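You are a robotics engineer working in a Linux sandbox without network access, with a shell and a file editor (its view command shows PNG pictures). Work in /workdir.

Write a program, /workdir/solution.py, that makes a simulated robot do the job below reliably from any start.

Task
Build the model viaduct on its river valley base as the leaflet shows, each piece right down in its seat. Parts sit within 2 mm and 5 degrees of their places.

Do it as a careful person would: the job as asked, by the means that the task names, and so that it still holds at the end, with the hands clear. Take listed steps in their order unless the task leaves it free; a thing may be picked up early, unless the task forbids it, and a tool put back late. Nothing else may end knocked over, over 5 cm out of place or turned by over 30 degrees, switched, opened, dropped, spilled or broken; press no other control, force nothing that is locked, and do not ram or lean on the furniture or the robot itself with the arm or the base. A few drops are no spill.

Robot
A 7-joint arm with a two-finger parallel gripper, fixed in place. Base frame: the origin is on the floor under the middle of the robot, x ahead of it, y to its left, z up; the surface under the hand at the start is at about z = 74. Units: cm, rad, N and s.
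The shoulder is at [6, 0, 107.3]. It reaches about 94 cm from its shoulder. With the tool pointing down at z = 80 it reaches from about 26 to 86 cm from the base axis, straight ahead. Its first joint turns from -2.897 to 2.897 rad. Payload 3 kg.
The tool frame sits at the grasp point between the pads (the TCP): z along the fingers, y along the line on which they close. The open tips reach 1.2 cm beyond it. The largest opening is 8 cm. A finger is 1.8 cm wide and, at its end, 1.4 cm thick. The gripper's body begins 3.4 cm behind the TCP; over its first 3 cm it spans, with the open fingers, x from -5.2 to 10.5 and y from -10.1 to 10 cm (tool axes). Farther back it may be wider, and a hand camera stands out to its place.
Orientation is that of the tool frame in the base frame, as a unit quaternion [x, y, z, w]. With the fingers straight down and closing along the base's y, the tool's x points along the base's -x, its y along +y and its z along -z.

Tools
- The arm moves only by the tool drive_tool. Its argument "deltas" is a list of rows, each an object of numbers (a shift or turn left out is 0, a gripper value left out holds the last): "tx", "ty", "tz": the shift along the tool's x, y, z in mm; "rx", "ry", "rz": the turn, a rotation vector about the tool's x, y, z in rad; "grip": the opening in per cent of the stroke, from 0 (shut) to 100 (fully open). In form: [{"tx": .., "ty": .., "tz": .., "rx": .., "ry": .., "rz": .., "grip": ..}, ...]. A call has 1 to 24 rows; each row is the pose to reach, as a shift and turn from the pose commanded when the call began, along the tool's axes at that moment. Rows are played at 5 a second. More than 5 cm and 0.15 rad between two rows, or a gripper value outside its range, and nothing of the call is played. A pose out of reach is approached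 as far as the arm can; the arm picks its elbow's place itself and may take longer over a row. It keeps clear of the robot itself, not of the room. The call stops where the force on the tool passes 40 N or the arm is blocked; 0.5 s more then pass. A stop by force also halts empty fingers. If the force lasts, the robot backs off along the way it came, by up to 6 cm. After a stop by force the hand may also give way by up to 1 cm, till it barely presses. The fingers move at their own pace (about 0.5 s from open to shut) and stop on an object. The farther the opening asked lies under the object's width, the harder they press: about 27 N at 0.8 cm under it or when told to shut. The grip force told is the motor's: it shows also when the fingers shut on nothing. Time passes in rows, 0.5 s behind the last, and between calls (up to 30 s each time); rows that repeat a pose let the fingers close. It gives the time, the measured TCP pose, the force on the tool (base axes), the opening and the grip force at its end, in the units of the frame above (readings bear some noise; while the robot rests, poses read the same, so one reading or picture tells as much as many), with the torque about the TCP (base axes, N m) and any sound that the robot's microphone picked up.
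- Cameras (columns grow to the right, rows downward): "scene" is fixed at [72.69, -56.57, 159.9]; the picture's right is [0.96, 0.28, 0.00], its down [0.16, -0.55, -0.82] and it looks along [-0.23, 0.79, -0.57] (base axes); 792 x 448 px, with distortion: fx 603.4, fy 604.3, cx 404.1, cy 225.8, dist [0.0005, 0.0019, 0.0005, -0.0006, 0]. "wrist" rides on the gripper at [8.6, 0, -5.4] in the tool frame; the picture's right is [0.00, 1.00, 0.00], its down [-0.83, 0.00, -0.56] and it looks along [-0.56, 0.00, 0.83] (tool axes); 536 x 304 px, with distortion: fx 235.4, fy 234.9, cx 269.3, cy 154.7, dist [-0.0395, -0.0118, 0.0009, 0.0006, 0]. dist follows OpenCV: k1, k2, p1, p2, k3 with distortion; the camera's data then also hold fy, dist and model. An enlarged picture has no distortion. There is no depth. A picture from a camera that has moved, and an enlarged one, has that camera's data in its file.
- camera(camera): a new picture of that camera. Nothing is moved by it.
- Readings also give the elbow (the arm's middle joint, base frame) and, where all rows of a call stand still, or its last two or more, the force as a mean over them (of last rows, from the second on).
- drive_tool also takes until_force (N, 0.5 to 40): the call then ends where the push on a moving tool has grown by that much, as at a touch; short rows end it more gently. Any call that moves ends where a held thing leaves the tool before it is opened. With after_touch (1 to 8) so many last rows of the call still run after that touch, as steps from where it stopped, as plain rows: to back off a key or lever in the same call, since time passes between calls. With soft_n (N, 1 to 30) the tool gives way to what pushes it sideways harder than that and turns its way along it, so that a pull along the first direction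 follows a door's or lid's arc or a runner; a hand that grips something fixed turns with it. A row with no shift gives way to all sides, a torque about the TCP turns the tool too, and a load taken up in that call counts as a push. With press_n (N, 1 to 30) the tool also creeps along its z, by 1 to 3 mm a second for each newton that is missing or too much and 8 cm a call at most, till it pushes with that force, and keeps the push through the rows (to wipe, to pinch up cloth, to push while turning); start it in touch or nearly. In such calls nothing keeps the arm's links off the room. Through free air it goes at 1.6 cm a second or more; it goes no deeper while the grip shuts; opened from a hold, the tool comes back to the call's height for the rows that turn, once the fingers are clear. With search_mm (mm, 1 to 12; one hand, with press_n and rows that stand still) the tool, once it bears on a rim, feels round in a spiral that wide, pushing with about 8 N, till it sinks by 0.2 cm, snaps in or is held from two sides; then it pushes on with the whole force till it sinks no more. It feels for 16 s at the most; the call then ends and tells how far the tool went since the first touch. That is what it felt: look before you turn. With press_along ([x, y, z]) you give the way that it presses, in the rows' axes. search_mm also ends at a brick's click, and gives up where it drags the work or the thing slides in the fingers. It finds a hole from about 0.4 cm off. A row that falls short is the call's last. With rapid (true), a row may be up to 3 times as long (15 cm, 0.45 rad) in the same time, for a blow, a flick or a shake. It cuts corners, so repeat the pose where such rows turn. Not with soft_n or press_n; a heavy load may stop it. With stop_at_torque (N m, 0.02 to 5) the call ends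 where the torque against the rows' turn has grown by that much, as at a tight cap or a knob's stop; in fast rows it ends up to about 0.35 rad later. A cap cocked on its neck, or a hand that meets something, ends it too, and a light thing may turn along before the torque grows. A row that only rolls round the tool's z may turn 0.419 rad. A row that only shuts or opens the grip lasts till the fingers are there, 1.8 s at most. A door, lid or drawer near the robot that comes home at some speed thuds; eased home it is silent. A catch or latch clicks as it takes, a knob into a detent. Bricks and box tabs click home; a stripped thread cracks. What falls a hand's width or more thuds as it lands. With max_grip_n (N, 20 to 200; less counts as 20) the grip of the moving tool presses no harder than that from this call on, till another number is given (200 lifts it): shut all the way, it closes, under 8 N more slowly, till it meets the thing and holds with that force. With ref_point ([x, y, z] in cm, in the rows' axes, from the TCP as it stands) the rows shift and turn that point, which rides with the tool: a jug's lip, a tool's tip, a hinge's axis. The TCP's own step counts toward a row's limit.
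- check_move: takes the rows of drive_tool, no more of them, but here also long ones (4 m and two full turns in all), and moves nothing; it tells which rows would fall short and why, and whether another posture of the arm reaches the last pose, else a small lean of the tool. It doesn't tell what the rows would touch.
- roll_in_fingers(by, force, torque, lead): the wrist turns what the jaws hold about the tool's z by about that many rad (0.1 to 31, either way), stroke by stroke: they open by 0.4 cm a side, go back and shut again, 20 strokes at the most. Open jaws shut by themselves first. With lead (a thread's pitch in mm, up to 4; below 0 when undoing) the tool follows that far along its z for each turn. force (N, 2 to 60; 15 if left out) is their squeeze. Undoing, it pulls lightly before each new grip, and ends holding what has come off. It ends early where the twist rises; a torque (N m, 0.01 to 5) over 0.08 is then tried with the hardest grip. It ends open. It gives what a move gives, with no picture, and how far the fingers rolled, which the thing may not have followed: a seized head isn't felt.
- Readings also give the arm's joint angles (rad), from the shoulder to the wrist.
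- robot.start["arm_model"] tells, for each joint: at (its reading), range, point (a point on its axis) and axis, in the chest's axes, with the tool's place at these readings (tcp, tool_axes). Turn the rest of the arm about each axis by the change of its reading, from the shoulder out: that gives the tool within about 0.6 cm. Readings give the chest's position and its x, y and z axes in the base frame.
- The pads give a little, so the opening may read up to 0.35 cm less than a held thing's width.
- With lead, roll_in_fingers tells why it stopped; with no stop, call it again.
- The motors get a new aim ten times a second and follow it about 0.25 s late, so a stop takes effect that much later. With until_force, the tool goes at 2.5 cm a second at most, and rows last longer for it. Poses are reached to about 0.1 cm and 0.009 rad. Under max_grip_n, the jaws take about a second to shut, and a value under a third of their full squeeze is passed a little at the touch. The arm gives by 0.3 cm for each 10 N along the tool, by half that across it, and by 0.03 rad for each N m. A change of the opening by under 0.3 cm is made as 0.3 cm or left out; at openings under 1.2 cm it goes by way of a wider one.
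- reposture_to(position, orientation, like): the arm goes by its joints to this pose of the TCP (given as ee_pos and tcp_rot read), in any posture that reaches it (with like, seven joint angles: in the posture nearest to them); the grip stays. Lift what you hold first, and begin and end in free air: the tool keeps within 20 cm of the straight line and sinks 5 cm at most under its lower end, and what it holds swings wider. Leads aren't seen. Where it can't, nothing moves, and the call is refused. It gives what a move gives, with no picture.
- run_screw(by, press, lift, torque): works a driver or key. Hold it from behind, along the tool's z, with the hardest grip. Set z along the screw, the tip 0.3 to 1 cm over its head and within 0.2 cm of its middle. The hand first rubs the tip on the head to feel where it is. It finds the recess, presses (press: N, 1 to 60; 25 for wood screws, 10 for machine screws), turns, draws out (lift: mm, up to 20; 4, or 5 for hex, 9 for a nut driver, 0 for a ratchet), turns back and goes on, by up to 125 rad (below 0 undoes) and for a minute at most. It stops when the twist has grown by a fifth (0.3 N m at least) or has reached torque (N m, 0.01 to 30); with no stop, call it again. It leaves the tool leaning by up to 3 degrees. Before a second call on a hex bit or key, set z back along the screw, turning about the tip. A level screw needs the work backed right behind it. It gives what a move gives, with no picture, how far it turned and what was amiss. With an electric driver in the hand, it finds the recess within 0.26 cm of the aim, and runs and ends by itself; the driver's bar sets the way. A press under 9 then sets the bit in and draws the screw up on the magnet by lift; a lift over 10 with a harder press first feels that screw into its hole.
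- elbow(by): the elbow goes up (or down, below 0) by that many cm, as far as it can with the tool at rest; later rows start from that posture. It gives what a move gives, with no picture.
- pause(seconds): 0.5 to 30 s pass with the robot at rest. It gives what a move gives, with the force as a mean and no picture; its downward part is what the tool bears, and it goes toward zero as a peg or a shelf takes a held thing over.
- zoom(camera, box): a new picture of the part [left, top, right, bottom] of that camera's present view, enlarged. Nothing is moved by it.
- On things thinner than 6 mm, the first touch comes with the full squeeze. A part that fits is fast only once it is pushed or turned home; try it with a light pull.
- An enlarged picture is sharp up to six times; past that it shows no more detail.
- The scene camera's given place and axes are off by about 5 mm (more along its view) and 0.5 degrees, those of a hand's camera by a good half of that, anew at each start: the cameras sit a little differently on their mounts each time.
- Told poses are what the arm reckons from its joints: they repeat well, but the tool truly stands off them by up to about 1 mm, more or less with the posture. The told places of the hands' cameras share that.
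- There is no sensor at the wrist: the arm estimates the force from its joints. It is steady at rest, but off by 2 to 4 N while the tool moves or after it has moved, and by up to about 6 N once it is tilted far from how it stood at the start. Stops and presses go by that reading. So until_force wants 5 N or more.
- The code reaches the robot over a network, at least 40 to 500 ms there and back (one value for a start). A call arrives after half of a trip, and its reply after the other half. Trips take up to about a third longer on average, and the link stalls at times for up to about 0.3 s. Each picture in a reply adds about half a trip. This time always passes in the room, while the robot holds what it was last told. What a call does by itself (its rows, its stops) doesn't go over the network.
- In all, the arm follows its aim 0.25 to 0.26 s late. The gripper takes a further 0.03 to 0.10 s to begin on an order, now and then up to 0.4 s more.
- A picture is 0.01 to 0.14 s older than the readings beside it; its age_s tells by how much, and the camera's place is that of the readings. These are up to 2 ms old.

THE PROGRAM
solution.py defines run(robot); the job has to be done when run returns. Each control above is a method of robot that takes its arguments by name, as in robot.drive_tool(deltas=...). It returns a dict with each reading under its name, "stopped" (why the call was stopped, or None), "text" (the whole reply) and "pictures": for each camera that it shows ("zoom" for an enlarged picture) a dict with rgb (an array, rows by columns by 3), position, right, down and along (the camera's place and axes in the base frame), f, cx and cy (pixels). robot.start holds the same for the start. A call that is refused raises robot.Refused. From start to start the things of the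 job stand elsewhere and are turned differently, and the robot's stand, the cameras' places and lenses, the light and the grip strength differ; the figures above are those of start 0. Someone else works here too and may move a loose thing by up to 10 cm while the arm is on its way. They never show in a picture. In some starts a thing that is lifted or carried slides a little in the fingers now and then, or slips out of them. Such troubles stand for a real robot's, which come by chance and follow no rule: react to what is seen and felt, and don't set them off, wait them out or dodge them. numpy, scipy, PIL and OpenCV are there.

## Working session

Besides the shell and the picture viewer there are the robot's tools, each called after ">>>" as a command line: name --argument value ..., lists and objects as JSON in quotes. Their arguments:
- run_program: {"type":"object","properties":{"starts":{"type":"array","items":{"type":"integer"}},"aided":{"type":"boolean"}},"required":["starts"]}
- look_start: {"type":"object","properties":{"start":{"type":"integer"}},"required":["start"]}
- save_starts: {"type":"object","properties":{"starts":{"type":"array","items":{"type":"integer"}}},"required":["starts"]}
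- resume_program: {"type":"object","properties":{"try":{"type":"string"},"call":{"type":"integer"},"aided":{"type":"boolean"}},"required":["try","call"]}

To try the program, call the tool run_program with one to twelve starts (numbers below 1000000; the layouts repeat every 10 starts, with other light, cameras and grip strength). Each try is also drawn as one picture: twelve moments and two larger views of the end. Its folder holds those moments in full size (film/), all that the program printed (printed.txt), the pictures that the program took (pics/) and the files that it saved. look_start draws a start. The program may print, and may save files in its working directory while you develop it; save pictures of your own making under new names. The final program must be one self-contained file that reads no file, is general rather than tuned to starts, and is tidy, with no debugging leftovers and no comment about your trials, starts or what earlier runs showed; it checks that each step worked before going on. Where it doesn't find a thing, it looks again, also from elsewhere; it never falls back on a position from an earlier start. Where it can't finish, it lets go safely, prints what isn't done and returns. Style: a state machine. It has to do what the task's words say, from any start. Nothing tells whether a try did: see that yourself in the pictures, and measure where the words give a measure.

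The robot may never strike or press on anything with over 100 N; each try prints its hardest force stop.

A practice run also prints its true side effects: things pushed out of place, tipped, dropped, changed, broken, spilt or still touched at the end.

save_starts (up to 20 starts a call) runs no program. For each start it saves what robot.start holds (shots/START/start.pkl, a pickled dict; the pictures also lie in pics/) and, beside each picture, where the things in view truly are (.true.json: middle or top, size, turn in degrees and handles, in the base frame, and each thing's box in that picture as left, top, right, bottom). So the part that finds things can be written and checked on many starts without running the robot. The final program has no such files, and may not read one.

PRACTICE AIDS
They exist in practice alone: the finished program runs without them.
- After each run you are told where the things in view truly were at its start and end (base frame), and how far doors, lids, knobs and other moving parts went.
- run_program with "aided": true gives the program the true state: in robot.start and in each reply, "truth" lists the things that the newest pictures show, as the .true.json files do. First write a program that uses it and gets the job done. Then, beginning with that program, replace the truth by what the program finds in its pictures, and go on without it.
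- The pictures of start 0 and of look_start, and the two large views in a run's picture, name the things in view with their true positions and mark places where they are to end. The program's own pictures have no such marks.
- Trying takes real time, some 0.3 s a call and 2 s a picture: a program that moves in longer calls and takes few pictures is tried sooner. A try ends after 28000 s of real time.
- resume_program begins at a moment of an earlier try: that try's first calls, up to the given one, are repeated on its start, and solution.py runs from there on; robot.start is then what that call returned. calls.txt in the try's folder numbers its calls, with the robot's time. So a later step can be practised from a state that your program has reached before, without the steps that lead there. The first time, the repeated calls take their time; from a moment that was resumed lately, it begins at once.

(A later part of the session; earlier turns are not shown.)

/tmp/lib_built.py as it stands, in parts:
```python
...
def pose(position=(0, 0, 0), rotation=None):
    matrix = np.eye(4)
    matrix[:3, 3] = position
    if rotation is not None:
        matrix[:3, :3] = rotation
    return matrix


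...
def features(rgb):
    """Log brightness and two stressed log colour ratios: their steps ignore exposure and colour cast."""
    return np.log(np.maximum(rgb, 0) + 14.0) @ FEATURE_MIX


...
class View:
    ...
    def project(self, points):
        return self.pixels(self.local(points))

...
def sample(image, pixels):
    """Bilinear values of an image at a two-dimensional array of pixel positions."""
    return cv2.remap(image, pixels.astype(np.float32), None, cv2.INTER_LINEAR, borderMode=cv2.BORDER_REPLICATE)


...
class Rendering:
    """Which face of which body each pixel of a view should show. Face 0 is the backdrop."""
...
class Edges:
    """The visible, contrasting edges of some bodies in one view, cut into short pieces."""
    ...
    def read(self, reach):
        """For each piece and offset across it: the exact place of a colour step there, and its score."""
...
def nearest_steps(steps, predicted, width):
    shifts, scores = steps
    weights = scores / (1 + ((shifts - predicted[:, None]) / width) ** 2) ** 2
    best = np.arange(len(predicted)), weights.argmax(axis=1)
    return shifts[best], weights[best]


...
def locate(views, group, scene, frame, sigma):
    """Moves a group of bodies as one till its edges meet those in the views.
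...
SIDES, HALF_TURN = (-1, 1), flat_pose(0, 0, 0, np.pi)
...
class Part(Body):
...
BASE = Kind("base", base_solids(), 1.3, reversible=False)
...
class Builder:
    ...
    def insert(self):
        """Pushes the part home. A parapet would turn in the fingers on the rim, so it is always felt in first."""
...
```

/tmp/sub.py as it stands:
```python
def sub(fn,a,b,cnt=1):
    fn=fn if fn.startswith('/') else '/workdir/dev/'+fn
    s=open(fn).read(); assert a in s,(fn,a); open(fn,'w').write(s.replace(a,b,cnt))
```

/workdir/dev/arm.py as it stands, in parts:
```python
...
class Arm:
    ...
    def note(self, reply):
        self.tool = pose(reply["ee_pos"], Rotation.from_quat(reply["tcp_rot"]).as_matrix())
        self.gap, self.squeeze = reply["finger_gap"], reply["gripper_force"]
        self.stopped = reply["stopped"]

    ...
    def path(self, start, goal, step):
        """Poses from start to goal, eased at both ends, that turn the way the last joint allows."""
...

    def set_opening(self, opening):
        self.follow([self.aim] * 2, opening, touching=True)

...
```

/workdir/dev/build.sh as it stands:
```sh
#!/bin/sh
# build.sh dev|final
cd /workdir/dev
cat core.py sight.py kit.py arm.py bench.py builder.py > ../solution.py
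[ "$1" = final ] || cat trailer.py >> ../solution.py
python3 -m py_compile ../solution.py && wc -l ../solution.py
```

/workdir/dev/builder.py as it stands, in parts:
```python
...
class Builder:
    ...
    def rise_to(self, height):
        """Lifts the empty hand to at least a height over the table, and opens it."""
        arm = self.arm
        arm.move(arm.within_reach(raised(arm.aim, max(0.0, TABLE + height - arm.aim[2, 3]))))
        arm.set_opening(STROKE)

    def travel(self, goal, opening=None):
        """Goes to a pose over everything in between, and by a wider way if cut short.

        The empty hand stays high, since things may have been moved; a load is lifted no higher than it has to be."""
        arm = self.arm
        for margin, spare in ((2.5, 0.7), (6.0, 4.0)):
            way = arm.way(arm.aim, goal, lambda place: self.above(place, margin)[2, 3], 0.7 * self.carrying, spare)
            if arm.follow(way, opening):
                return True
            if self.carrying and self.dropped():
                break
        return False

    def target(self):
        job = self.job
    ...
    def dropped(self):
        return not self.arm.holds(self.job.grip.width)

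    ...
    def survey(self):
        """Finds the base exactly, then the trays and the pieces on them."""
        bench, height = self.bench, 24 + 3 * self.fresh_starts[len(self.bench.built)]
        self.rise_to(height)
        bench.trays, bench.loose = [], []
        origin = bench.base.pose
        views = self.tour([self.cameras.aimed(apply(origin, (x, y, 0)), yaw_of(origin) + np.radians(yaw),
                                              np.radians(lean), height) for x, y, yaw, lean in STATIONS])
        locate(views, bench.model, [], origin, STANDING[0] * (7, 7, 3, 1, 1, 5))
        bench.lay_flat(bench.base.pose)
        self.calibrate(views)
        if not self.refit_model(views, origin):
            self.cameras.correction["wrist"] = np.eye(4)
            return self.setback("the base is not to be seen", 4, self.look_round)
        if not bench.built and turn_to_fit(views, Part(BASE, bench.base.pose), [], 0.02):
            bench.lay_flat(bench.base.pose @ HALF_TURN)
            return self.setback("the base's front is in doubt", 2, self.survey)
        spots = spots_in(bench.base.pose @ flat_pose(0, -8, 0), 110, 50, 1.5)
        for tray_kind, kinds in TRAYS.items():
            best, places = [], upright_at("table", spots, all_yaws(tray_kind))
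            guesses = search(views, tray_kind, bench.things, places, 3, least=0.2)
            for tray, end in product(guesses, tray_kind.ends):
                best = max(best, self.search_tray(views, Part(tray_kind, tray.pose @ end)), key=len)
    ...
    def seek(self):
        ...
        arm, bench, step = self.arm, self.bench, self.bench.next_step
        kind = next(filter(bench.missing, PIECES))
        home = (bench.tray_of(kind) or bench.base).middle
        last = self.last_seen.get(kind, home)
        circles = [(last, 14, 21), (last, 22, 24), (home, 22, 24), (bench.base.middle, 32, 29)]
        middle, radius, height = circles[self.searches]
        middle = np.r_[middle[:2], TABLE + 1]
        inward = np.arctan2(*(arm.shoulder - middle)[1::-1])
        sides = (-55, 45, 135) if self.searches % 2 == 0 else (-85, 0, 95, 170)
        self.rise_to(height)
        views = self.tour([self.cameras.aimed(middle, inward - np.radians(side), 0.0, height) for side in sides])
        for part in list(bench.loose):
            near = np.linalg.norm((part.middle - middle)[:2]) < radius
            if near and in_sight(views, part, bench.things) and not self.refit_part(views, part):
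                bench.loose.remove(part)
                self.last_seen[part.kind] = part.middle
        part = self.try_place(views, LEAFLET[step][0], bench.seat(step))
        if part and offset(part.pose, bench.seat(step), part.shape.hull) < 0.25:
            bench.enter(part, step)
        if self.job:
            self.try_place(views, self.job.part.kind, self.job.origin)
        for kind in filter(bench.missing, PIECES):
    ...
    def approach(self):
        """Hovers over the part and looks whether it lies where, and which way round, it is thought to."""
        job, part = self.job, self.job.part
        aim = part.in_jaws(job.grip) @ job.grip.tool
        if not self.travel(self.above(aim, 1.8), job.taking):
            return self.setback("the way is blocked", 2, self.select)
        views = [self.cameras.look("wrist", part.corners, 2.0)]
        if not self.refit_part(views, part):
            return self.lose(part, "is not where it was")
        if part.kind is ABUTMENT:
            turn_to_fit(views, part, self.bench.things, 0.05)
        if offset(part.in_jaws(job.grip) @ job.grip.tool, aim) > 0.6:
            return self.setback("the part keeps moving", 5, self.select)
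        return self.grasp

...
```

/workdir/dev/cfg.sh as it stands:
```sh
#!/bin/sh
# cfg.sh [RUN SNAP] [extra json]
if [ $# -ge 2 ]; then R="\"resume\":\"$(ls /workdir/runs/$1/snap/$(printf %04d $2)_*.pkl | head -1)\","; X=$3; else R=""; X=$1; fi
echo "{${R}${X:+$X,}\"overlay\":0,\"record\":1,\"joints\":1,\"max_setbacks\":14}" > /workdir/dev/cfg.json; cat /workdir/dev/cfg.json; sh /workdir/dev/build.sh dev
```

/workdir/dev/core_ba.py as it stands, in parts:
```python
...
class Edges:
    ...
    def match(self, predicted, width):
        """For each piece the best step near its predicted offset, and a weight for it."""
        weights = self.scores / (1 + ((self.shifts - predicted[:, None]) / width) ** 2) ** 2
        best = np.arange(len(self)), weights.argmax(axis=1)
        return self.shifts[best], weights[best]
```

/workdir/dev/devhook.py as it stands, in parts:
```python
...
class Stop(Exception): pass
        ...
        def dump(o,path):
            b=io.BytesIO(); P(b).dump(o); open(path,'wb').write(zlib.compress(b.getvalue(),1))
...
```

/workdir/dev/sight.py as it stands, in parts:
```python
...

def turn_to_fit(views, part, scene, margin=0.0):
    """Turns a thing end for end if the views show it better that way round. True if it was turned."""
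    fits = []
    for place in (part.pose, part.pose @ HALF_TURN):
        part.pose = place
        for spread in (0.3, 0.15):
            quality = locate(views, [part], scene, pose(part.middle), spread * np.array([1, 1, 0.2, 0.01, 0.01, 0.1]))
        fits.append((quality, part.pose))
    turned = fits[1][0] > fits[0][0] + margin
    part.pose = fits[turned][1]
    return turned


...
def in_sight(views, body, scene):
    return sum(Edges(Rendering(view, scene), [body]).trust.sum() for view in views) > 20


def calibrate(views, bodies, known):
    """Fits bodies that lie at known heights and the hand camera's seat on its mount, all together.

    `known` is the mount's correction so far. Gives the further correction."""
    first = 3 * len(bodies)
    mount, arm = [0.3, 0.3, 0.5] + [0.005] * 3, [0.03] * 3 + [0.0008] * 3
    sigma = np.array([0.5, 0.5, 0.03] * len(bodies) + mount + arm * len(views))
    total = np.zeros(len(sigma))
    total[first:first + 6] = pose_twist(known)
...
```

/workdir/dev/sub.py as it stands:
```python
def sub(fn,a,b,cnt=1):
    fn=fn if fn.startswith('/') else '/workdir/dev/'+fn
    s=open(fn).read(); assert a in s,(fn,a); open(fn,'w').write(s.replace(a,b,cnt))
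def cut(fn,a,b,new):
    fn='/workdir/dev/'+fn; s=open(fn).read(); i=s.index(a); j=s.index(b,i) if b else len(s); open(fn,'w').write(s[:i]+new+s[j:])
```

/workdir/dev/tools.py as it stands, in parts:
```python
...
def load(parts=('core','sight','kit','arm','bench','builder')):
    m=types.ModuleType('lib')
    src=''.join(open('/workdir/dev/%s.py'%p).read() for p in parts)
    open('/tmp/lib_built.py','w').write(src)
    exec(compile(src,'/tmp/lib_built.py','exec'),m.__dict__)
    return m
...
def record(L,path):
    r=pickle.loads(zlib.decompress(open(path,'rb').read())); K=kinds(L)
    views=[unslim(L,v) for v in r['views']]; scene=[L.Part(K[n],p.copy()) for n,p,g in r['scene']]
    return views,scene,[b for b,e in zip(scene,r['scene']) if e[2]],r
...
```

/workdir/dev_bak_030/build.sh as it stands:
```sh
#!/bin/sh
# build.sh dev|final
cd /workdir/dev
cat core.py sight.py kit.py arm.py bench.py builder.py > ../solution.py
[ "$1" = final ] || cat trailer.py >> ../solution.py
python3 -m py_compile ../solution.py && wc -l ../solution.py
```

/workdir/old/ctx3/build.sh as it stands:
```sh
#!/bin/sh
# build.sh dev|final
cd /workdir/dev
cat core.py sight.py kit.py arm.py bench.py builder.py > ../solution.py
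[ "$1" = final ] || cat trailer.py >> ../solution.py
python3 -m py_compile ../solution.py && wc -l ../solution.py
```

```bash
cd /workdir; cat dev/rv.py; cat dev/tools.py | head -60; du -sh runs; df -h . | tail -1
```

```text
# rv.py RUN n[:view] ... : raw views of records, with wire of the group
import sys; sys.path.insert(0,'/workdir/dev')
import tools, numpy as np, cv2, glob
L=tools.load(); ims=[]
for a in sys.argv[2:]:
    n,_,k=a.partition(':')
    views,scene,group,r=tools.record(L,glob.glob('/workdir/runs/%s/dbg/%03d*.pkl'%(sys.argv[1],int(n)))[0])
    im=views[int(k or 0)].rgb.astype(np.uint8).copy(); cv2.putText(im,a,(4,14),cv2.FONT_HERSHEY_SIMPLEX,.5,(255,255,0),1,cv2.LINE_AA); ims.append(im)
tools.grid(ims,2,'/tmp/w.png')
"""dev-only drawing helpers; takes the module namespace of the built program"""
import numpy as np, cv2, pickle, os, time, types
def load(parts=('core','sight','kit','arm','bench','builder')):
    m=types.ModuleType('lib')
    src=''.join(open('/workdir/dev/%s.py'%p).read() for p in parts)
    open('/tmp/lib_built.py','w').write(src)
    exec(compile(src,'/tmp/lib_built.py','exec'),m.__dict__)
    return m
def overlay(L,view,bodies,scale=2,group=None,text=None):
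    R=L.Rendering(view,bodies)
    im=cv2.resize(view.rgb.astype(np.uint8),None,fx=scale,fy=scale,interpolation=cv2.INTER_CUBIC)
    group=[b for b in (group if group is not None else bodies) if b in R.first]
    if group:
        E=L.Edges(R,group)
        if len(E.points):
            s,w=L.nearest_steps(E.read(4),np.zeros(len(E.points)),1.6)
            for p,n,ww,tr in zip(view.project(E.points),E.normal,w/E.trust,E.trust):
                t=np.array([-n[1],n[0]])*3.5; f=lambda q:tuple(np.round(((q+.5)*scale-.5)*16).astype(int).tolist())
                cv2.line(im,f(p-t),f(p+t),((0,255,255) if tr==1 else (0,255,0)) if ww>.3 else ((255,0,0) if tr==1 else (255,0,255)),1,cv2.LINE_AA,4)
    if text: cv2.putText(im,text,(4,14),cv2.FONT_HERSHEY_SIMPLEX,.45,(0,0,0),3,cv2.LINE_AA); cv2.putText(im,text,(4,14),cv2.FONT_HERSHEY_SIMPLEX,.45,(255,255,0),1,cv2.LINE_AA)
    return im
def grid(ims,cols,out):
    h=max(i.shape[0] for i in ims);w=max(i.shape[1] for i in ims)
    W=np.zeros((h*((len(ims)+cols-1)//cols),w*cols,3),np.uint8)
    for k,i in enumerate(ims): W[k//cols*h:k//cols*h+i.shape[0],k%cols*w:k%cols*w+i.shape[1]]=i
    cv2.imwrite(out,W[...,::-1])
def toview(L,p,corr=np.eye(4)):
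    rgb=p['rgb']
    if p.get('dist') is not None and np.any(p['dist']):
        K=np.array([[p['f'],0,p['cx']-.5],[0,p.get('fy',p['f']),p['cy']-.5],[0,0,1]]); K2=K.copy(); K2[1,1]=p['f']
        rgb=cv2.undistort(rgb,K,np.array(p['dist'],float),None,K2)
    return L.View(rgb,p['f'],(p['cx']-.5,p['cy']-.5),L.camera_pose(p)@corr)
import zlib
def kinds(L): return {k.name:k for k in [v for v in L.__dict__.values() if isinstance(v,L.Kind)]+list(L.TRAYS)}
def unslim(L,d):
    v=L.View(d['rgb'],d['f'],d['centre'],d['pose'].copy()); v.screens=[L.Body(L.FINGER if n=='finger' else L.PALM,p) for n,p in d['screens']]; return v
def record(L,path):
    r=pickle.loads(zlib.decompress(open(path,'rb').read())); K=kinds(L)
    views=[unslim(L,v) for v in r['views']]; scene=[L.Part(K[n],p.copy()) for n,p,g in r['scene']]
    return views,scene,[b for b,e in zip(scene,r['scene']) if e[2]],r
def f(a,n=2): return '['+' '.join('%.*f'%(n,x) for x in np.ravel(a))+']'
17G	runs
/dev/vda        252G   18G   64G  22% /
```

```bash
cd /workdir; cat > /tmp/ab.py <<'E'
import sys; sys.path.insert(0,'/workdir/dev')
import glob,re,tools,os
import numpy as np
L=tools.load(); out=[]
for p in sorted(glob.glob('/workdir/runs/0[34]*/log.txt')):
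    T=open(p).read().split('\n'); run=p.split('/')[3]
    for i,l in enumerate(T):
        if l.startswith('APPROACH') and ' abutment ' in l:
            q=[]
            for m in T[i+1:]:
                if not m.startswith(' '): break
                r=re.match(r'   L(\d+) abutment q=(\S+)',m)
                if r: q.append((int(r.group(1)),float(r.group(2))))
            if len(q)>=5 and os.path.exists('/workdir/runs/%s/dbg/%03d.pkl'%(run,q[-1][0])):
                e=[]
                for n in (q[-3][0],q[-1][0]):
                    views,scene,group,r=tools.record(L,'/workdir/runs/%s/dbg/%03d.pkl'%(run,n))
                    qq=L.locate(views,group,scene,r['frame'],r['sigma'])
                    E=L.Edges(L.Rendering(views[0],scene),group); w=L.nearest_steps(E.read(4),np.zeros(len(E.points)),1.6)[1]
                    e.append((qq,w.sum(),E.trust.sum()))
                out.append((run,q[-3][0],*e[0],*e[1]))
import pickle; pickle.dump(out,open('/tmp/ab.pkl','wb'))
for c in (0.3,0.4,0.5):
    d=sorted((round(((o[3]-c*o[4])-(o[6]-c*o[7]))/max(o[4],o[7]),3),o[0][2:]+':%d'%o[1]) for o in out); print(c,d[:7],np.median([x[0] for x in d]))
    d=sorted((round(((o[2]-c)*o[4]-(o[5]-c)*o[7])/max(o[4],o[7]),3),o[0][2:]+':%d'%o[1]) for o in out); print(' q',d[:7],np.median([x[0] for x in d]))
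E
python3 /tmp/ab.py; python3 dev/rv.py 040_start100 95 100 105 86
```

```text
0.3 [(np.float64(-0.077), '0_start100:100'), (np.float64(-0.01), '0_start100:95'), (np.float64(0.055), '0_start110:72'), (np.float64(0.058), '0_start50:75'), (np.float64(0.067), '8_start67:62'), (np.float64(0.075), '0_start100:86'), (np.float64(0.083), '0_start104:96')] 0.16
 q [(np.float64(-0.09), '0_start100:100'), (np.float64(-0.02), '0_start100:95'), (np.float64(0.055), '0_start110:72'), (np.float64(0.055), '8_start67:62'), (np.float64(0.058), '0_start50:75'), (np.float64(0.066), '0_start100:86'), (np.float64(0.083), '0_start100:105')] 0.161
0.4 [(np.float64(-0.076), '0_start100:100'), (np.float64(-0.017), '0_start100:95'), (np.float64(0.047), '0_start110:72'), (np.float64(0.051), '0_start50:75'), (np.float64(0.057), '8_start67:62'), (np.float64(0.067), '0_start100:86'), (np.float64(0.073), '0_start100:105')] 0.153
 q [(np.float64(-0.089), '0_start100:100'), (np.float64(-0.027), '0_start100:95'), (np.float64(0.045), '8_start67:62'), (np.float64(0.047), '0_start110:72'), (np.float64(0.051), '0_start50:75'), (np.float64(0.057), '0_start100:86'), (np.float64(0.071), '8_start64:71')] 0.154
0.5 [(np.float64(-0.075), '0_start100:100'), (np.float64(-0.024), '0_start100:95'), (np.float64(0.038), '0_start110:72'), (np.float64(0.045), '0_start50:75'), (np.float64(0.047), '8_start67:62'), (np.float64(0.059), '0_start100:86'), (np.float64(0.06), '8_start64:71')] 0.144
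 q [(np.float64(-0.088), '0_start100:100'), (np.float64(-0.033), '0_start100:95'), (np.float64(0.035), '8_start67:62'), (np.float64(0.038), '0_start110:72'), (np.float64(0.044), '0_start50:75'), (np.float64(0.049), '0_start100:86'), (np.float64(0.057), '8_start64:71')] 0.145
```

View /tmp/w.png

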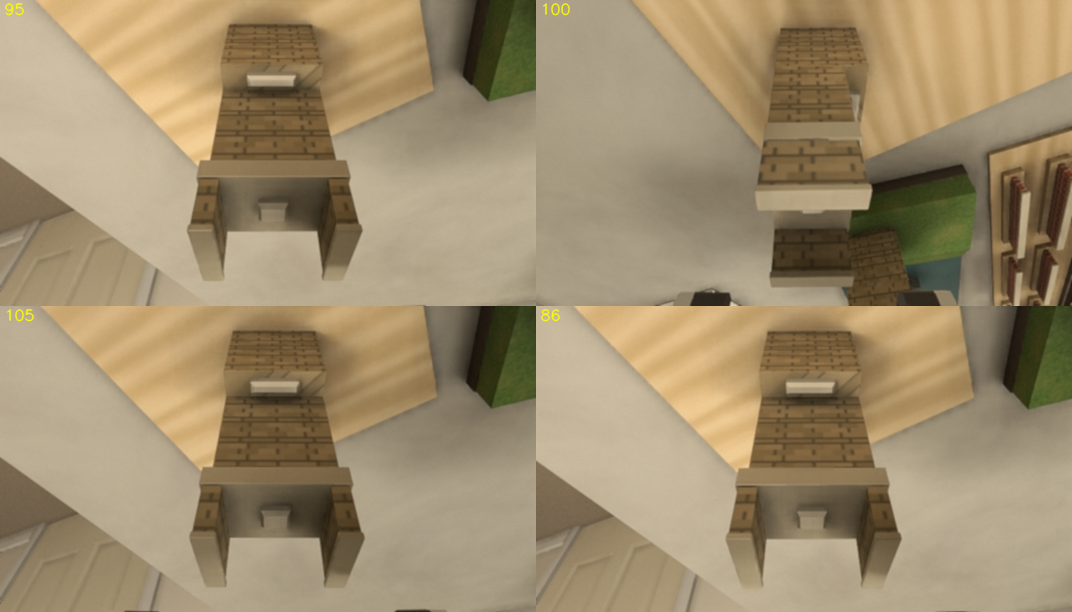

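```bash
cd /workdir; cat > /tmp/e.py <<'E'
import sys; sys.path.insert(0,'/workdir/dev')
from sub import *
cut('sight.py','def turn_to_fit(','def calibrate(','''def showing(views, body, scene):
    """How many pieces of a body's edges the views should show."""
    scene = [other for other in scene if other is not body] + [body]
    return sum(Edges(Rendering(view, scene), [body]).trust.sum() for view in views)


def turn_to_fit(views, part, scene, margin=0.0):
    """Turns a thing end for end if the views show more of it that way round. True if it was turned."""
    fits = []
    for place in (part.pose, part.pose @ HALF_TURN):
        part.pose = place
        for spread in (0.3, 0.15):
            quality = locate(views, [part], scene, pose(part.middle), spread * np.array([1, 1, 0.2, 0.01, 0.01, 0.1]))
        fits.append(((quality - 0.3) * showing(views, part, scene), part.pose))
    turned = fits[1][0] > fits[0][0] * (1 + margin)
    part.pose = fits[turned][1]
    return turned


def brightness(view, points):
    return features(sample(view.rgb, view.project(points)[None]))[0, :, 0]


''')
sub('builder.py','in_sight(views, part, bench.things) and','showing(views, part, bench.things) > 20 and')
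sub('builder.py','Part(BASE, bench.base.pose), [], 0.02)','Part(BASE, bench.base.pose), [], 0.05)')
sub('builder.py','turn_to_fit(views, part, self.bench.things, 0.05)','turn_to_fit(views, part, self.bench.things, 0.08)')
sub('builder.py','inward - np.radians(side)','inward + np.radians(side)')
sub('builder.py','(-85, 0, 95, 170)','(-80, 0, 90, 165)')
sub('builder.py','''            if self.carrying and self.dropped():
                break
        return False''','''            if self.carrying and self.dropped():
                break
            if not arm.stopped:
                arm.lift_elbow()
        return False''')
sub('arm.py','''    def set_opening(''','''    def lift_elbow(self):
        """Frees an arm that falls short because its elbow has swung aside."""
        self.note(self.robot.elbow(by=40))
        self.aim = self.tool

    def set_opening(''')
E
python3 /tmp/e.py; ls runs/040_start102/snap | tail -8; sh dev/cfg.sh 040_start102 193 '"stop_built":8'
```

```text
0272_align.pkl
0286_select.pkl
0293_align.pkl
0307_select.pkl
0327_select.pkl
0339_select.pkl
0349_select.pkl
0361_select.pkl
{"resume":"/workdir/runs/040_start102/snap/0193_select.pkl","stop_built":8,"overlay":0,"record":1,"joints":1,"max_setbacks":14}
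2032 ../solution.py
```

>>> resume_program --try "040_start102" --call 193

```text
start 102: the program ran to its end; ended at 432 s after 40 calls; force stops 0; side effects: none; picture: runs/041_start102/film.png
truly, at the start (base frame, cm): river valley base middle [44.6, 60.1, 76.2], turned -41.0 degrees; pier footing middle [50.1, 22.7, 76.1], turned -42.0 degrees; viaduct pier middle [58.5, 28.9, 77.6], turned -42.0 degrees; viaduct abutment middle [64.6, 36.9, 81.9], turned -42.0 degrees; pier footing middle [54.7, 18.5, 76.1], turned -42.0 degrees; viaduct pier middle [64.4, 23.5, 77.6], turned -42.0 degrees; viaduct abutment middle [71.4, 30.7, 81.9], turned -42.0 degrees; viaduct arch middle [6.4, 68.5, 77.9], turned -40.0 degrees; viaduct arch middle [13.1, 76.4, 77.9], turned -40.0 degrees; viaduct arch middle [19.9, 84.4, 77.9], turned -40.0 degrees; ballasted track middle [29.4, 42.0, 75.2], turned -39.0 degrees; brick parapet middle [21.7, 54.9, 76.0], turned -39.0 degrees; brick parapet middle [32.6, 46.1, 76.0], turned -39.0 degrees; brick parapet middle [43.5, 37.3, 76.0], turned -39.0 degrees; brick parapet middle [24.0, 57.7, 76.0], turned -39.0 degrees; brick parapet middle [34.9, 48.9, 76.0], turned -39.0 degrees
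truly, at the end (base frame, cm): river valley base middle [44.6, 60.1, 76.2], turned -41.0 degrees; pier footing middle [41.8, 65.1, 76.9], turned -41.0 degrees; viaduct pier middle [41.8, 65.1, 80.6], turned -41.0 degrees; viaduct abutment middle [32.8, 72.9, 84.9], turned 139.0 degrees; pier footing middle [50.0, 58.0, 76.9], turned -41.0 degrees; viaduct pier middle [50.0, 58.1, 80.6], turned -41.0 degrees; viaduct abutment middle [58.9, 50.2, 84.9], turned -41.0 degrees; viaduct arch middle [37.8, 68.7, 86.4], turned -41.0 degrees; viaduct arch middle [16.3, 69.6, 77.6], turned -18.0 degrees; viaduct arch middle [55.8, 25.3, 77.9], turned 137.0 degrees; ballasted track middle [29.4, 42.0, 75.2], turned -39.0 degrees; brick parapet middle [21.7, 54.9, 76.0], turned -39.0 degrees; brick parapet middle [32.6, 46.1, 76.0], turned -39.0 degrees; brick parapet middle [43.5, 37.3, 76.0], turned -39.0 degrees; brick parapet middle [24.0, 57.7, 76.0], turned -39.0 degrees; brick parapet middle [34.9, 48.9, 76.0], turned -39.0 degrees
Trouble: the way is blocked.
e "solution.py", line 1604, in survey
    best = max(best, self.search_tray(views, Part(tray_kind, tray.pose @ end)), key=len)
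                     ~~~~~~~~~~~~~~~~^^^^^^^^^^^^^^^^^^^^^^^^^^^^^^^^^^^^^^^^^
  File "solution.py", line 1624, in search_tray
    found += search(views, kind, self.bench.things + found, places, self.bench.missing(kind))
             ~~~~~~^^^^^^^^^^^^^^^^^^^^^^^^^^^^^^^^^^^^^^^^^^^^^^^^^^^^^^^^^^^^^^^^^^^^^^^^^^
  File "/workdir/dev/devhook.py", line 60, in search
    try: r=search0(views,kind,scene,spots,*a,**k)
           ~~~~~~~^^^^^^^^^^^^^^^^^^^^^^^^^^^^^^^
  File "solution.py", line 666, in search
    turn_to_fit(views, part, scene + found)
    ~~~~~~~~~~~^^^^^^^^^^^^^^^^^^^^^^^^^^^^
  File "solution.py", line 481, in turn_to_fit
    part.pose = fits[turned][1]
                ~~~~^^^^^^^^
TypeError: list indices must be integers or slices, not numpy.bool
```

```bash
cd /workdir; sed -i 's/part.pose = fits\[turned\]\[1\]/part.pose = fits[int(turned)][1]/' dev/sight.py; grep -v " miss \| L[0-9]" runs/041_start102/log.txt | head -40 | cut -c1-200; grep -n -i "elbow" runs/041_start102/calls.txt | head -3 | cut -c1-400; python3 - <<'E'
import pickle
s=pickle.load(open('/workdir/shots/0/start.pkl','rb')) if __import__('os').path.exists('/workdir/shots/0/start.pkl') else None
print(s['arm_model']['range'], s['joint angles'], s['elbow'])
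E
```

```text
SELECT  [built 7, clock 0, real 0, call 193] 
   LOOSE arch[16.4 69.6 77.6] lie0 up3
APPROACH  [built 7, clock 0, real 0, call 193] arch step 7 at [55.81 25.33 74.53] lean 0 open [7.6 7.6]
   #194 drive n=17  -> [37.65 48.21 96.05] yaw129.9 lean0.3 F[-0.9 0.3 -0.6] gap7.56/0 J[-0.2 1.7 1.9 2.0 -1.6 1.9 -3.6]  
   #195 elbow n=0 {'by': 40} -> [37.64 48.22 96.05] yaw129.9 lean0.3 F[-1.9 -0.9 0.1] gap7.56/0 J[-0.2 1.6 1.8 2.0 -1.5 1.8 -3.6]  
   #196 drive n=17  -> [38.07 47.38 96.00] yaw129.4 lean0.1 F[-1.5 -1.8 -0.1] gap7.56/0 J[-0.2 1.7 1.9 2.0 -1.6 1.9 -3.6]  
   #197 elbow n=0 {'by': 40} -> [38.06 47.41 96.03] yaw129.6 lean0.2 F[-0.8 -1.7 -0.7] gap7.56/0 J[-0.2 1.6 1.8 2.0 -1.5 1.8 -3.6]  
!! SETBACK the way is blocked
SELECT  [built 7, clock 401, real 3, call 197] 
   LOOSE arch[16.4 69.6 77.6] lie0 up3
APPROACH  [built 7, clock 401, real 4, call 197] arch step 7 at [55.81 25.33 74.53] lean 0 open [7.6 7.6]
   #198 drive n=16  -> [38.63 46.37 96.13] yaw129.1 lean0.3 F[-0.1 -0.5 -0.8] gap7.56/0 J[-0.2 1.7 1.9 2.0 -1.6 1.9 -3.6]  
   #199 elbow n=0 {'by': 40} -> [38.64 46.38 96.17] yaw129.1 lean0.2 F[-1.1 -2.2 -0.9] gap7.56/0 J[-0.3 1.6 1.8 2.0 -1.5 1.8 -3.6]  
   #200 drive n=16  -> [39.02 45.56 96.14] yaw128.6 lean0.3 F[-0.4 -0.2 1.9] gap7.56/0 J[-0.3 1.7 1.8 2.0 -1.5 1.8 -3.6]  
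   #201 elbow n=0 {'by': 40} -> [39.13 45.50 96.09] yaw128.6 lean0.3 F[-1.3 0.0 1.1] gap7.56/0 J[-0.3 1.6 1.8 2.0 -1.5 1.8 -3.6]  
!! SETBACK the way is blocked
START_AFRESH  [built 7, clock 405, real 6, call 201] 
SELECT  [built 7, clock 405, real 6, call 201] 
   LOOSE arch[16.4 69.6 77.6] lie0 up3
SURVEY  [built 7, clock 405, real 6, call 201] 
   #202 drive n=3  -> [39.08 45.50 101.05] yaw128.6 lean0.3 F[-0.4 -1.4 -1.8] gap7.56/0 J[-0.3 1.6 1.9 2.0 -1.4 1.9 -3.6]  
   #203 drive n=2  -> [39.01 45.51 101.04] yaw128.6 lean0.0 F[-0.7 -1.1 -1.5] gap7.98/0 J[-0.3 1.6 1.9 2.0 -1.4 1.9 -3.6]  
   #204 drive n=24  -> [38.95 45.58 101.07] yaw129.1 lean0.1 F[0.7 0.0 -1.1] gap7.98/0 J[-0.2 1.7 1.9 2.0 -1.5 1.9 -3.6]  
   #205 elbow n=0 {'by': 40} -> [38.97 45.57 101.05] yaw129.0 lean0.1 F[0.9 -0.2 -1.1] gap7.98/0 J[-0.2 1.7 1.9 2.0 -1.5 1.9 -3.6]  
   #206 drive n=23  -> [38.88 45.57 101.15] yaw129.0 lean0.0 F[-0.4 1.6 -0.1] gap7.98/0 J[-0.2 1.7 2.0 2.0 -1.6 2.0 -3.6]  
   #207 elbow n=0 {'by': 40} -> [38.89 45.60 101.12] yaw129.0 lean0.3 F[-0.8 2.2 0.2] gap7.98/0 J[-0.2 1.7 2.0 2.0 -1.5 2.0 -3.6]  
   #209 drive n=24  -> [38.89 45.59 101.12] yaw129.0 lean0.3 F[-0.9 2.3 0.2] gap7.98/0 J[-0.2 1.7 2.0 2.0 -1.5 2.0 -3.6]  
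   #210 elbow n=0 {'by': 40} -> [38.89 45.59 101.12] yaw129.0 lean0.3 F[-0.9 2.2 0.2] gap7.98/0 J[-0.2 1.7 2.0 2.0 -1.5 2.0 -3.6]  
   #211 drive n=24  -> [38.89 45.59 101.12] yaw129.0 lean0.3 F[-0.9 2.2 0.2] gap7.98/0 J[-0.2 1.7 2.0 2.0 -1.5 2.0 -3.6]  
   #212 elbow n=0 {'by': 40} -> [38.89 45.59 101.12] yaw129.0 lean0.3 F[-0.8 2.2 0.2] gap7.98/0 J[-0.2 1.7 2.0 2.0 -1.5 2.0 -3.6]  
   #214 drive n=22  -> [38.89 45.59 101.12] yaw129.0 lean0.3 F[-0.8 2.2 0.2] gap7.98/0 J[-0.2 1.7 2.0 2.0 -1.5 2.0 -3.6]  
   #215 elbow n=0 {'by': 40} -> [38.89 45.59 101.12] yaw129.0 lean0.3 F[-0.9 2.2 0.2] gap7.98/0 J[-0.2 1.7 2.0 2.0 -1.5 2.0 -3.6]  
   #216 drive n=22  -> [38.89 45.59 101.12] yaw129.0 lean0.3 F[-0.9 2.2 0.1] gap7.98/0 J[-0.2 1.7 2.0 2.0 -1.5 2.0 -3.6]  
   #217 elbow n=0 {'by': 40} -> [38.89 45.59 101.12] yaw129.0 lean0.3 F[-0.8 2.2 0.2] gap7.98/0 J[-0.2 1.7 2.0 2.0 -1.5 2.0 -3.6]  
   #219 drive n=7  -> [38.89 45.59 101.12] yaw129.0 lean0.3 F[-0.8 2.2 0.2] gap7.98/0 J[-0.2 1.7 2.0 2.0 -1.5 2.0 -3.6]  
   #220 elbow n=0 {'by': 40} -> [38.89 45.59 101.12] yaw129.0 lean0.3 F[-0.9 2.2 0.2] gap7.98/0 J[-0.2 1.7 2.0 2.0 -1.5 2.0 -3.6]  
   #221 drive n=7  -> [38.89 45.59 101.12] yaw129.0 lean0.3 F[-0.8 2.2 0.2] gap7.98/0 J[-0.2 1.7 2.0 2.0 -1.5 2.0 -3.6]  
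   #222 elbow n=0 {'by': 40} -> [38.89 45.59 101.12] yaw129.0 lean0.3 F[-0.8 2.2 0.2] gap7.98/0 J[-0.2 1.7 2.0 2.0 -1.5 2.0 -3.6]  
   #224 drive n=15  -> [38.89 45.59 101.12] yaw129.0 lean0.3 F[-0.9 2.2 0.2] gap7.98/0 J[-0.2 1.7 2.0 2.0 -1.5 2.0 -3.6]  
   #225 elbow n=0 {'by': 40} -> [38.89 45.59 101.12] yaw129.0 lean0.3 F[-0.9 2.2 0.1] gap7.98/0 J[-0.2 1.7 2.0 2.0 -1.5 2.0 -3.6]  
195:195 399.0 s elbow
197:197 401.1 s elbow
199:199 403.2 s elbow
[[-2.86234, 2.86234], [-1.72788, 1.72788], [-2.86234, 2.86234], [0.10472, 3.03687], [-2.86234, 2.86234], [-0.57596, 3.12414], [-3.64774, 2.07694]] [1.216, -0.237, 0.01, 2.306, 0.002, 1.073, 1.223] [6.1, 0.6, 140.0]
```

```bash
cd /workdir; cat > /tmp/e.py <<'E'
import sys; sys.path.insert(0,'/workdir/dev')
from sub import *
sub('builder.py','''            if not arm.stopped:
                arm.lift_elbow()
''','')
cut('arm.py','    def lift_elbow(','    def set_opening(','''    def unwind(self):
        """Goes back to the posture the arm began in, in case a joint has run up against its limit."""
        start = self.robot.start
        self.note(self.robot.reposture_to(position=list(start["ee_pos"]), orientation=list(start["tcp_rot"]),
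                                          like=list(start["joint angles"])))
        self.aim = self.tool

''')
sub('builder.py','''        bench, height = self.bench, 24 + 3 * self.fresh_starts[len(self.bench.built)]
        self.rise_to(height)
''','''        bench, height = self.bench, 24 + 3 * self.fresh_starts[len(self.bench.built)]
        if self.fresh_starts[len(bench.built)]:
            self.rise_to(34)
            self.arm.unwind()
        self.rise_to(height)
''')
E
python3 /tmp/e.py; cat > /workdir/dev/hk_home.py <<'E'
"""dev-only: in a resumed run, robot.start is the moment of resuming"""
def before(L,b,state,S,log,cfg):
    st=type(b.arm.robot).start
    st['ee_pos']=[21.88, 44.33, 108.18]; st['tcp_rot']=[0.0, 1.0, 0.0, 0.0]; st['joint angles']=[1.216, -0.237, 0.01, 2.306, 0.002, 1.073, 1.223]
E
sh dev/cfg.sh 040_start102 193 '"stop_built":9,"hook":"hk_home"'
```

```text
{"resume":"/workdir/runs/040_start102/snap/0193_select.pkl","stop_built":9,"hook":"hk_home","overlay":0,"record":1,"joints":1,"max_setbacks":14}
2035 ../solution.py
```

>>> resume_program --try "040_start102" --call 193

```text
start 102: the program ran to its end; ended at 613 s after 85 calls; force stops 0; side effects: none; picture: runs/042_start102/film.png
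truly, at the start (base frame, cm): river valley base middle [44.6, 60.1, 76.2], turned -41.0 degrees; pier footing middle [50.1, 22.7, 76.1], turned -42.0 degrees; viaduct pier middle [58.5, 28.9, 77.6], turned -42.0 degrees; viaduct abutment middle [64.6, 36.9, 81.9], turned -42.0 degrees; pier footing middle [54.7, 18.5, 76.1], turned -42.0 degrees; viaduct pier middle [64.4, 23.5, 77.6], turned -42.0 degrees; viaduct abutment middle [71.4, 30.7, 81.9], turned -42.0 degrees; viaduct arch middle [6.4, 68.5, 77.9], turned -40.0 degrees; viaduct arch middle [13.1, 76.4, 77.9], turned -40.0 degrees; viaduct arch middle [19.9, 84.4, 77.9], turned -40.0 degrees; ballasted track middle [29.4, 42.0, 75.2], turned -39.0 degrees; brick parapet middle [21.7, 54.9, 76.0], turned -39.0 degrees; brick parapet middle [32.6, 46.1, 76.0], turned -39.0 degrees; brick parapet middle [43.5, 37.3, 76.0], turned -39.0 degrees; brick parapet middle [24.0, 57.7, 76.0], turned -39.0 degrees; brick parapet middle [34.9, 48.9, 76.0], turned -39.0 degrees
truly, at the end (base frame, cm): river valley base middle [44.6, 60.1, 76.2], turned -41.0 degrees; pier footing middle [41.8, 65.1, 76.9], turned -41.0 degrees; viaduct pier middle [41.8, 65.1, 80.6], turned -41.0 degrees; viaduct abutment middle [32.8, 72.9, 84.9], turned 139.0 degrees; pier footing middle [50.0, 58.1, 76.9], turned -41.0 degrees; viaduct pier middle [50.0, 58.1, 80.6], turned -41.0 degrees; viaduct abutment middle [59.0, 50.2, 84.9], turned -41.0 degrees; viaduct arch middle [37.8, 68.7, 86.4], turned -41.0 degrees; viaduct arch middle [45.9, 61.6, 86.4], turned -41.0 degrees; viaduct arch middle [54.1, 54.5, 86.4], turned 139.0 degrees; ballasted track middle [29.4, 42.0, 75.2], turned -39.0 degrees; brick parapet middle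 [21.7, 54.9, 76.0], turned -39.0 degrees; brick parapet middle [32.6, 46.1, 76.0], turned -39.0 degrees; brick parapet middle [43.5, 37.3, 76.0], turned -39.0 degrees; brick parapet middle [24.0, 57.7, 76.0], turned -39.0 degrees; brick parapet middle [34.9, 48.9, 76.0], turned -39.0 degrees
Trouble: the way is blocked.
built 9 calls 278 clock 612 real 358 7:the way is blocked; 7:the way is blocked
```

```bash
cd /workdir; sh dev/cfg.sh
```

```text
{"overlay":0,"record":1,"joints":1,"max_setbacks":14}
2035 ../solution.py
```

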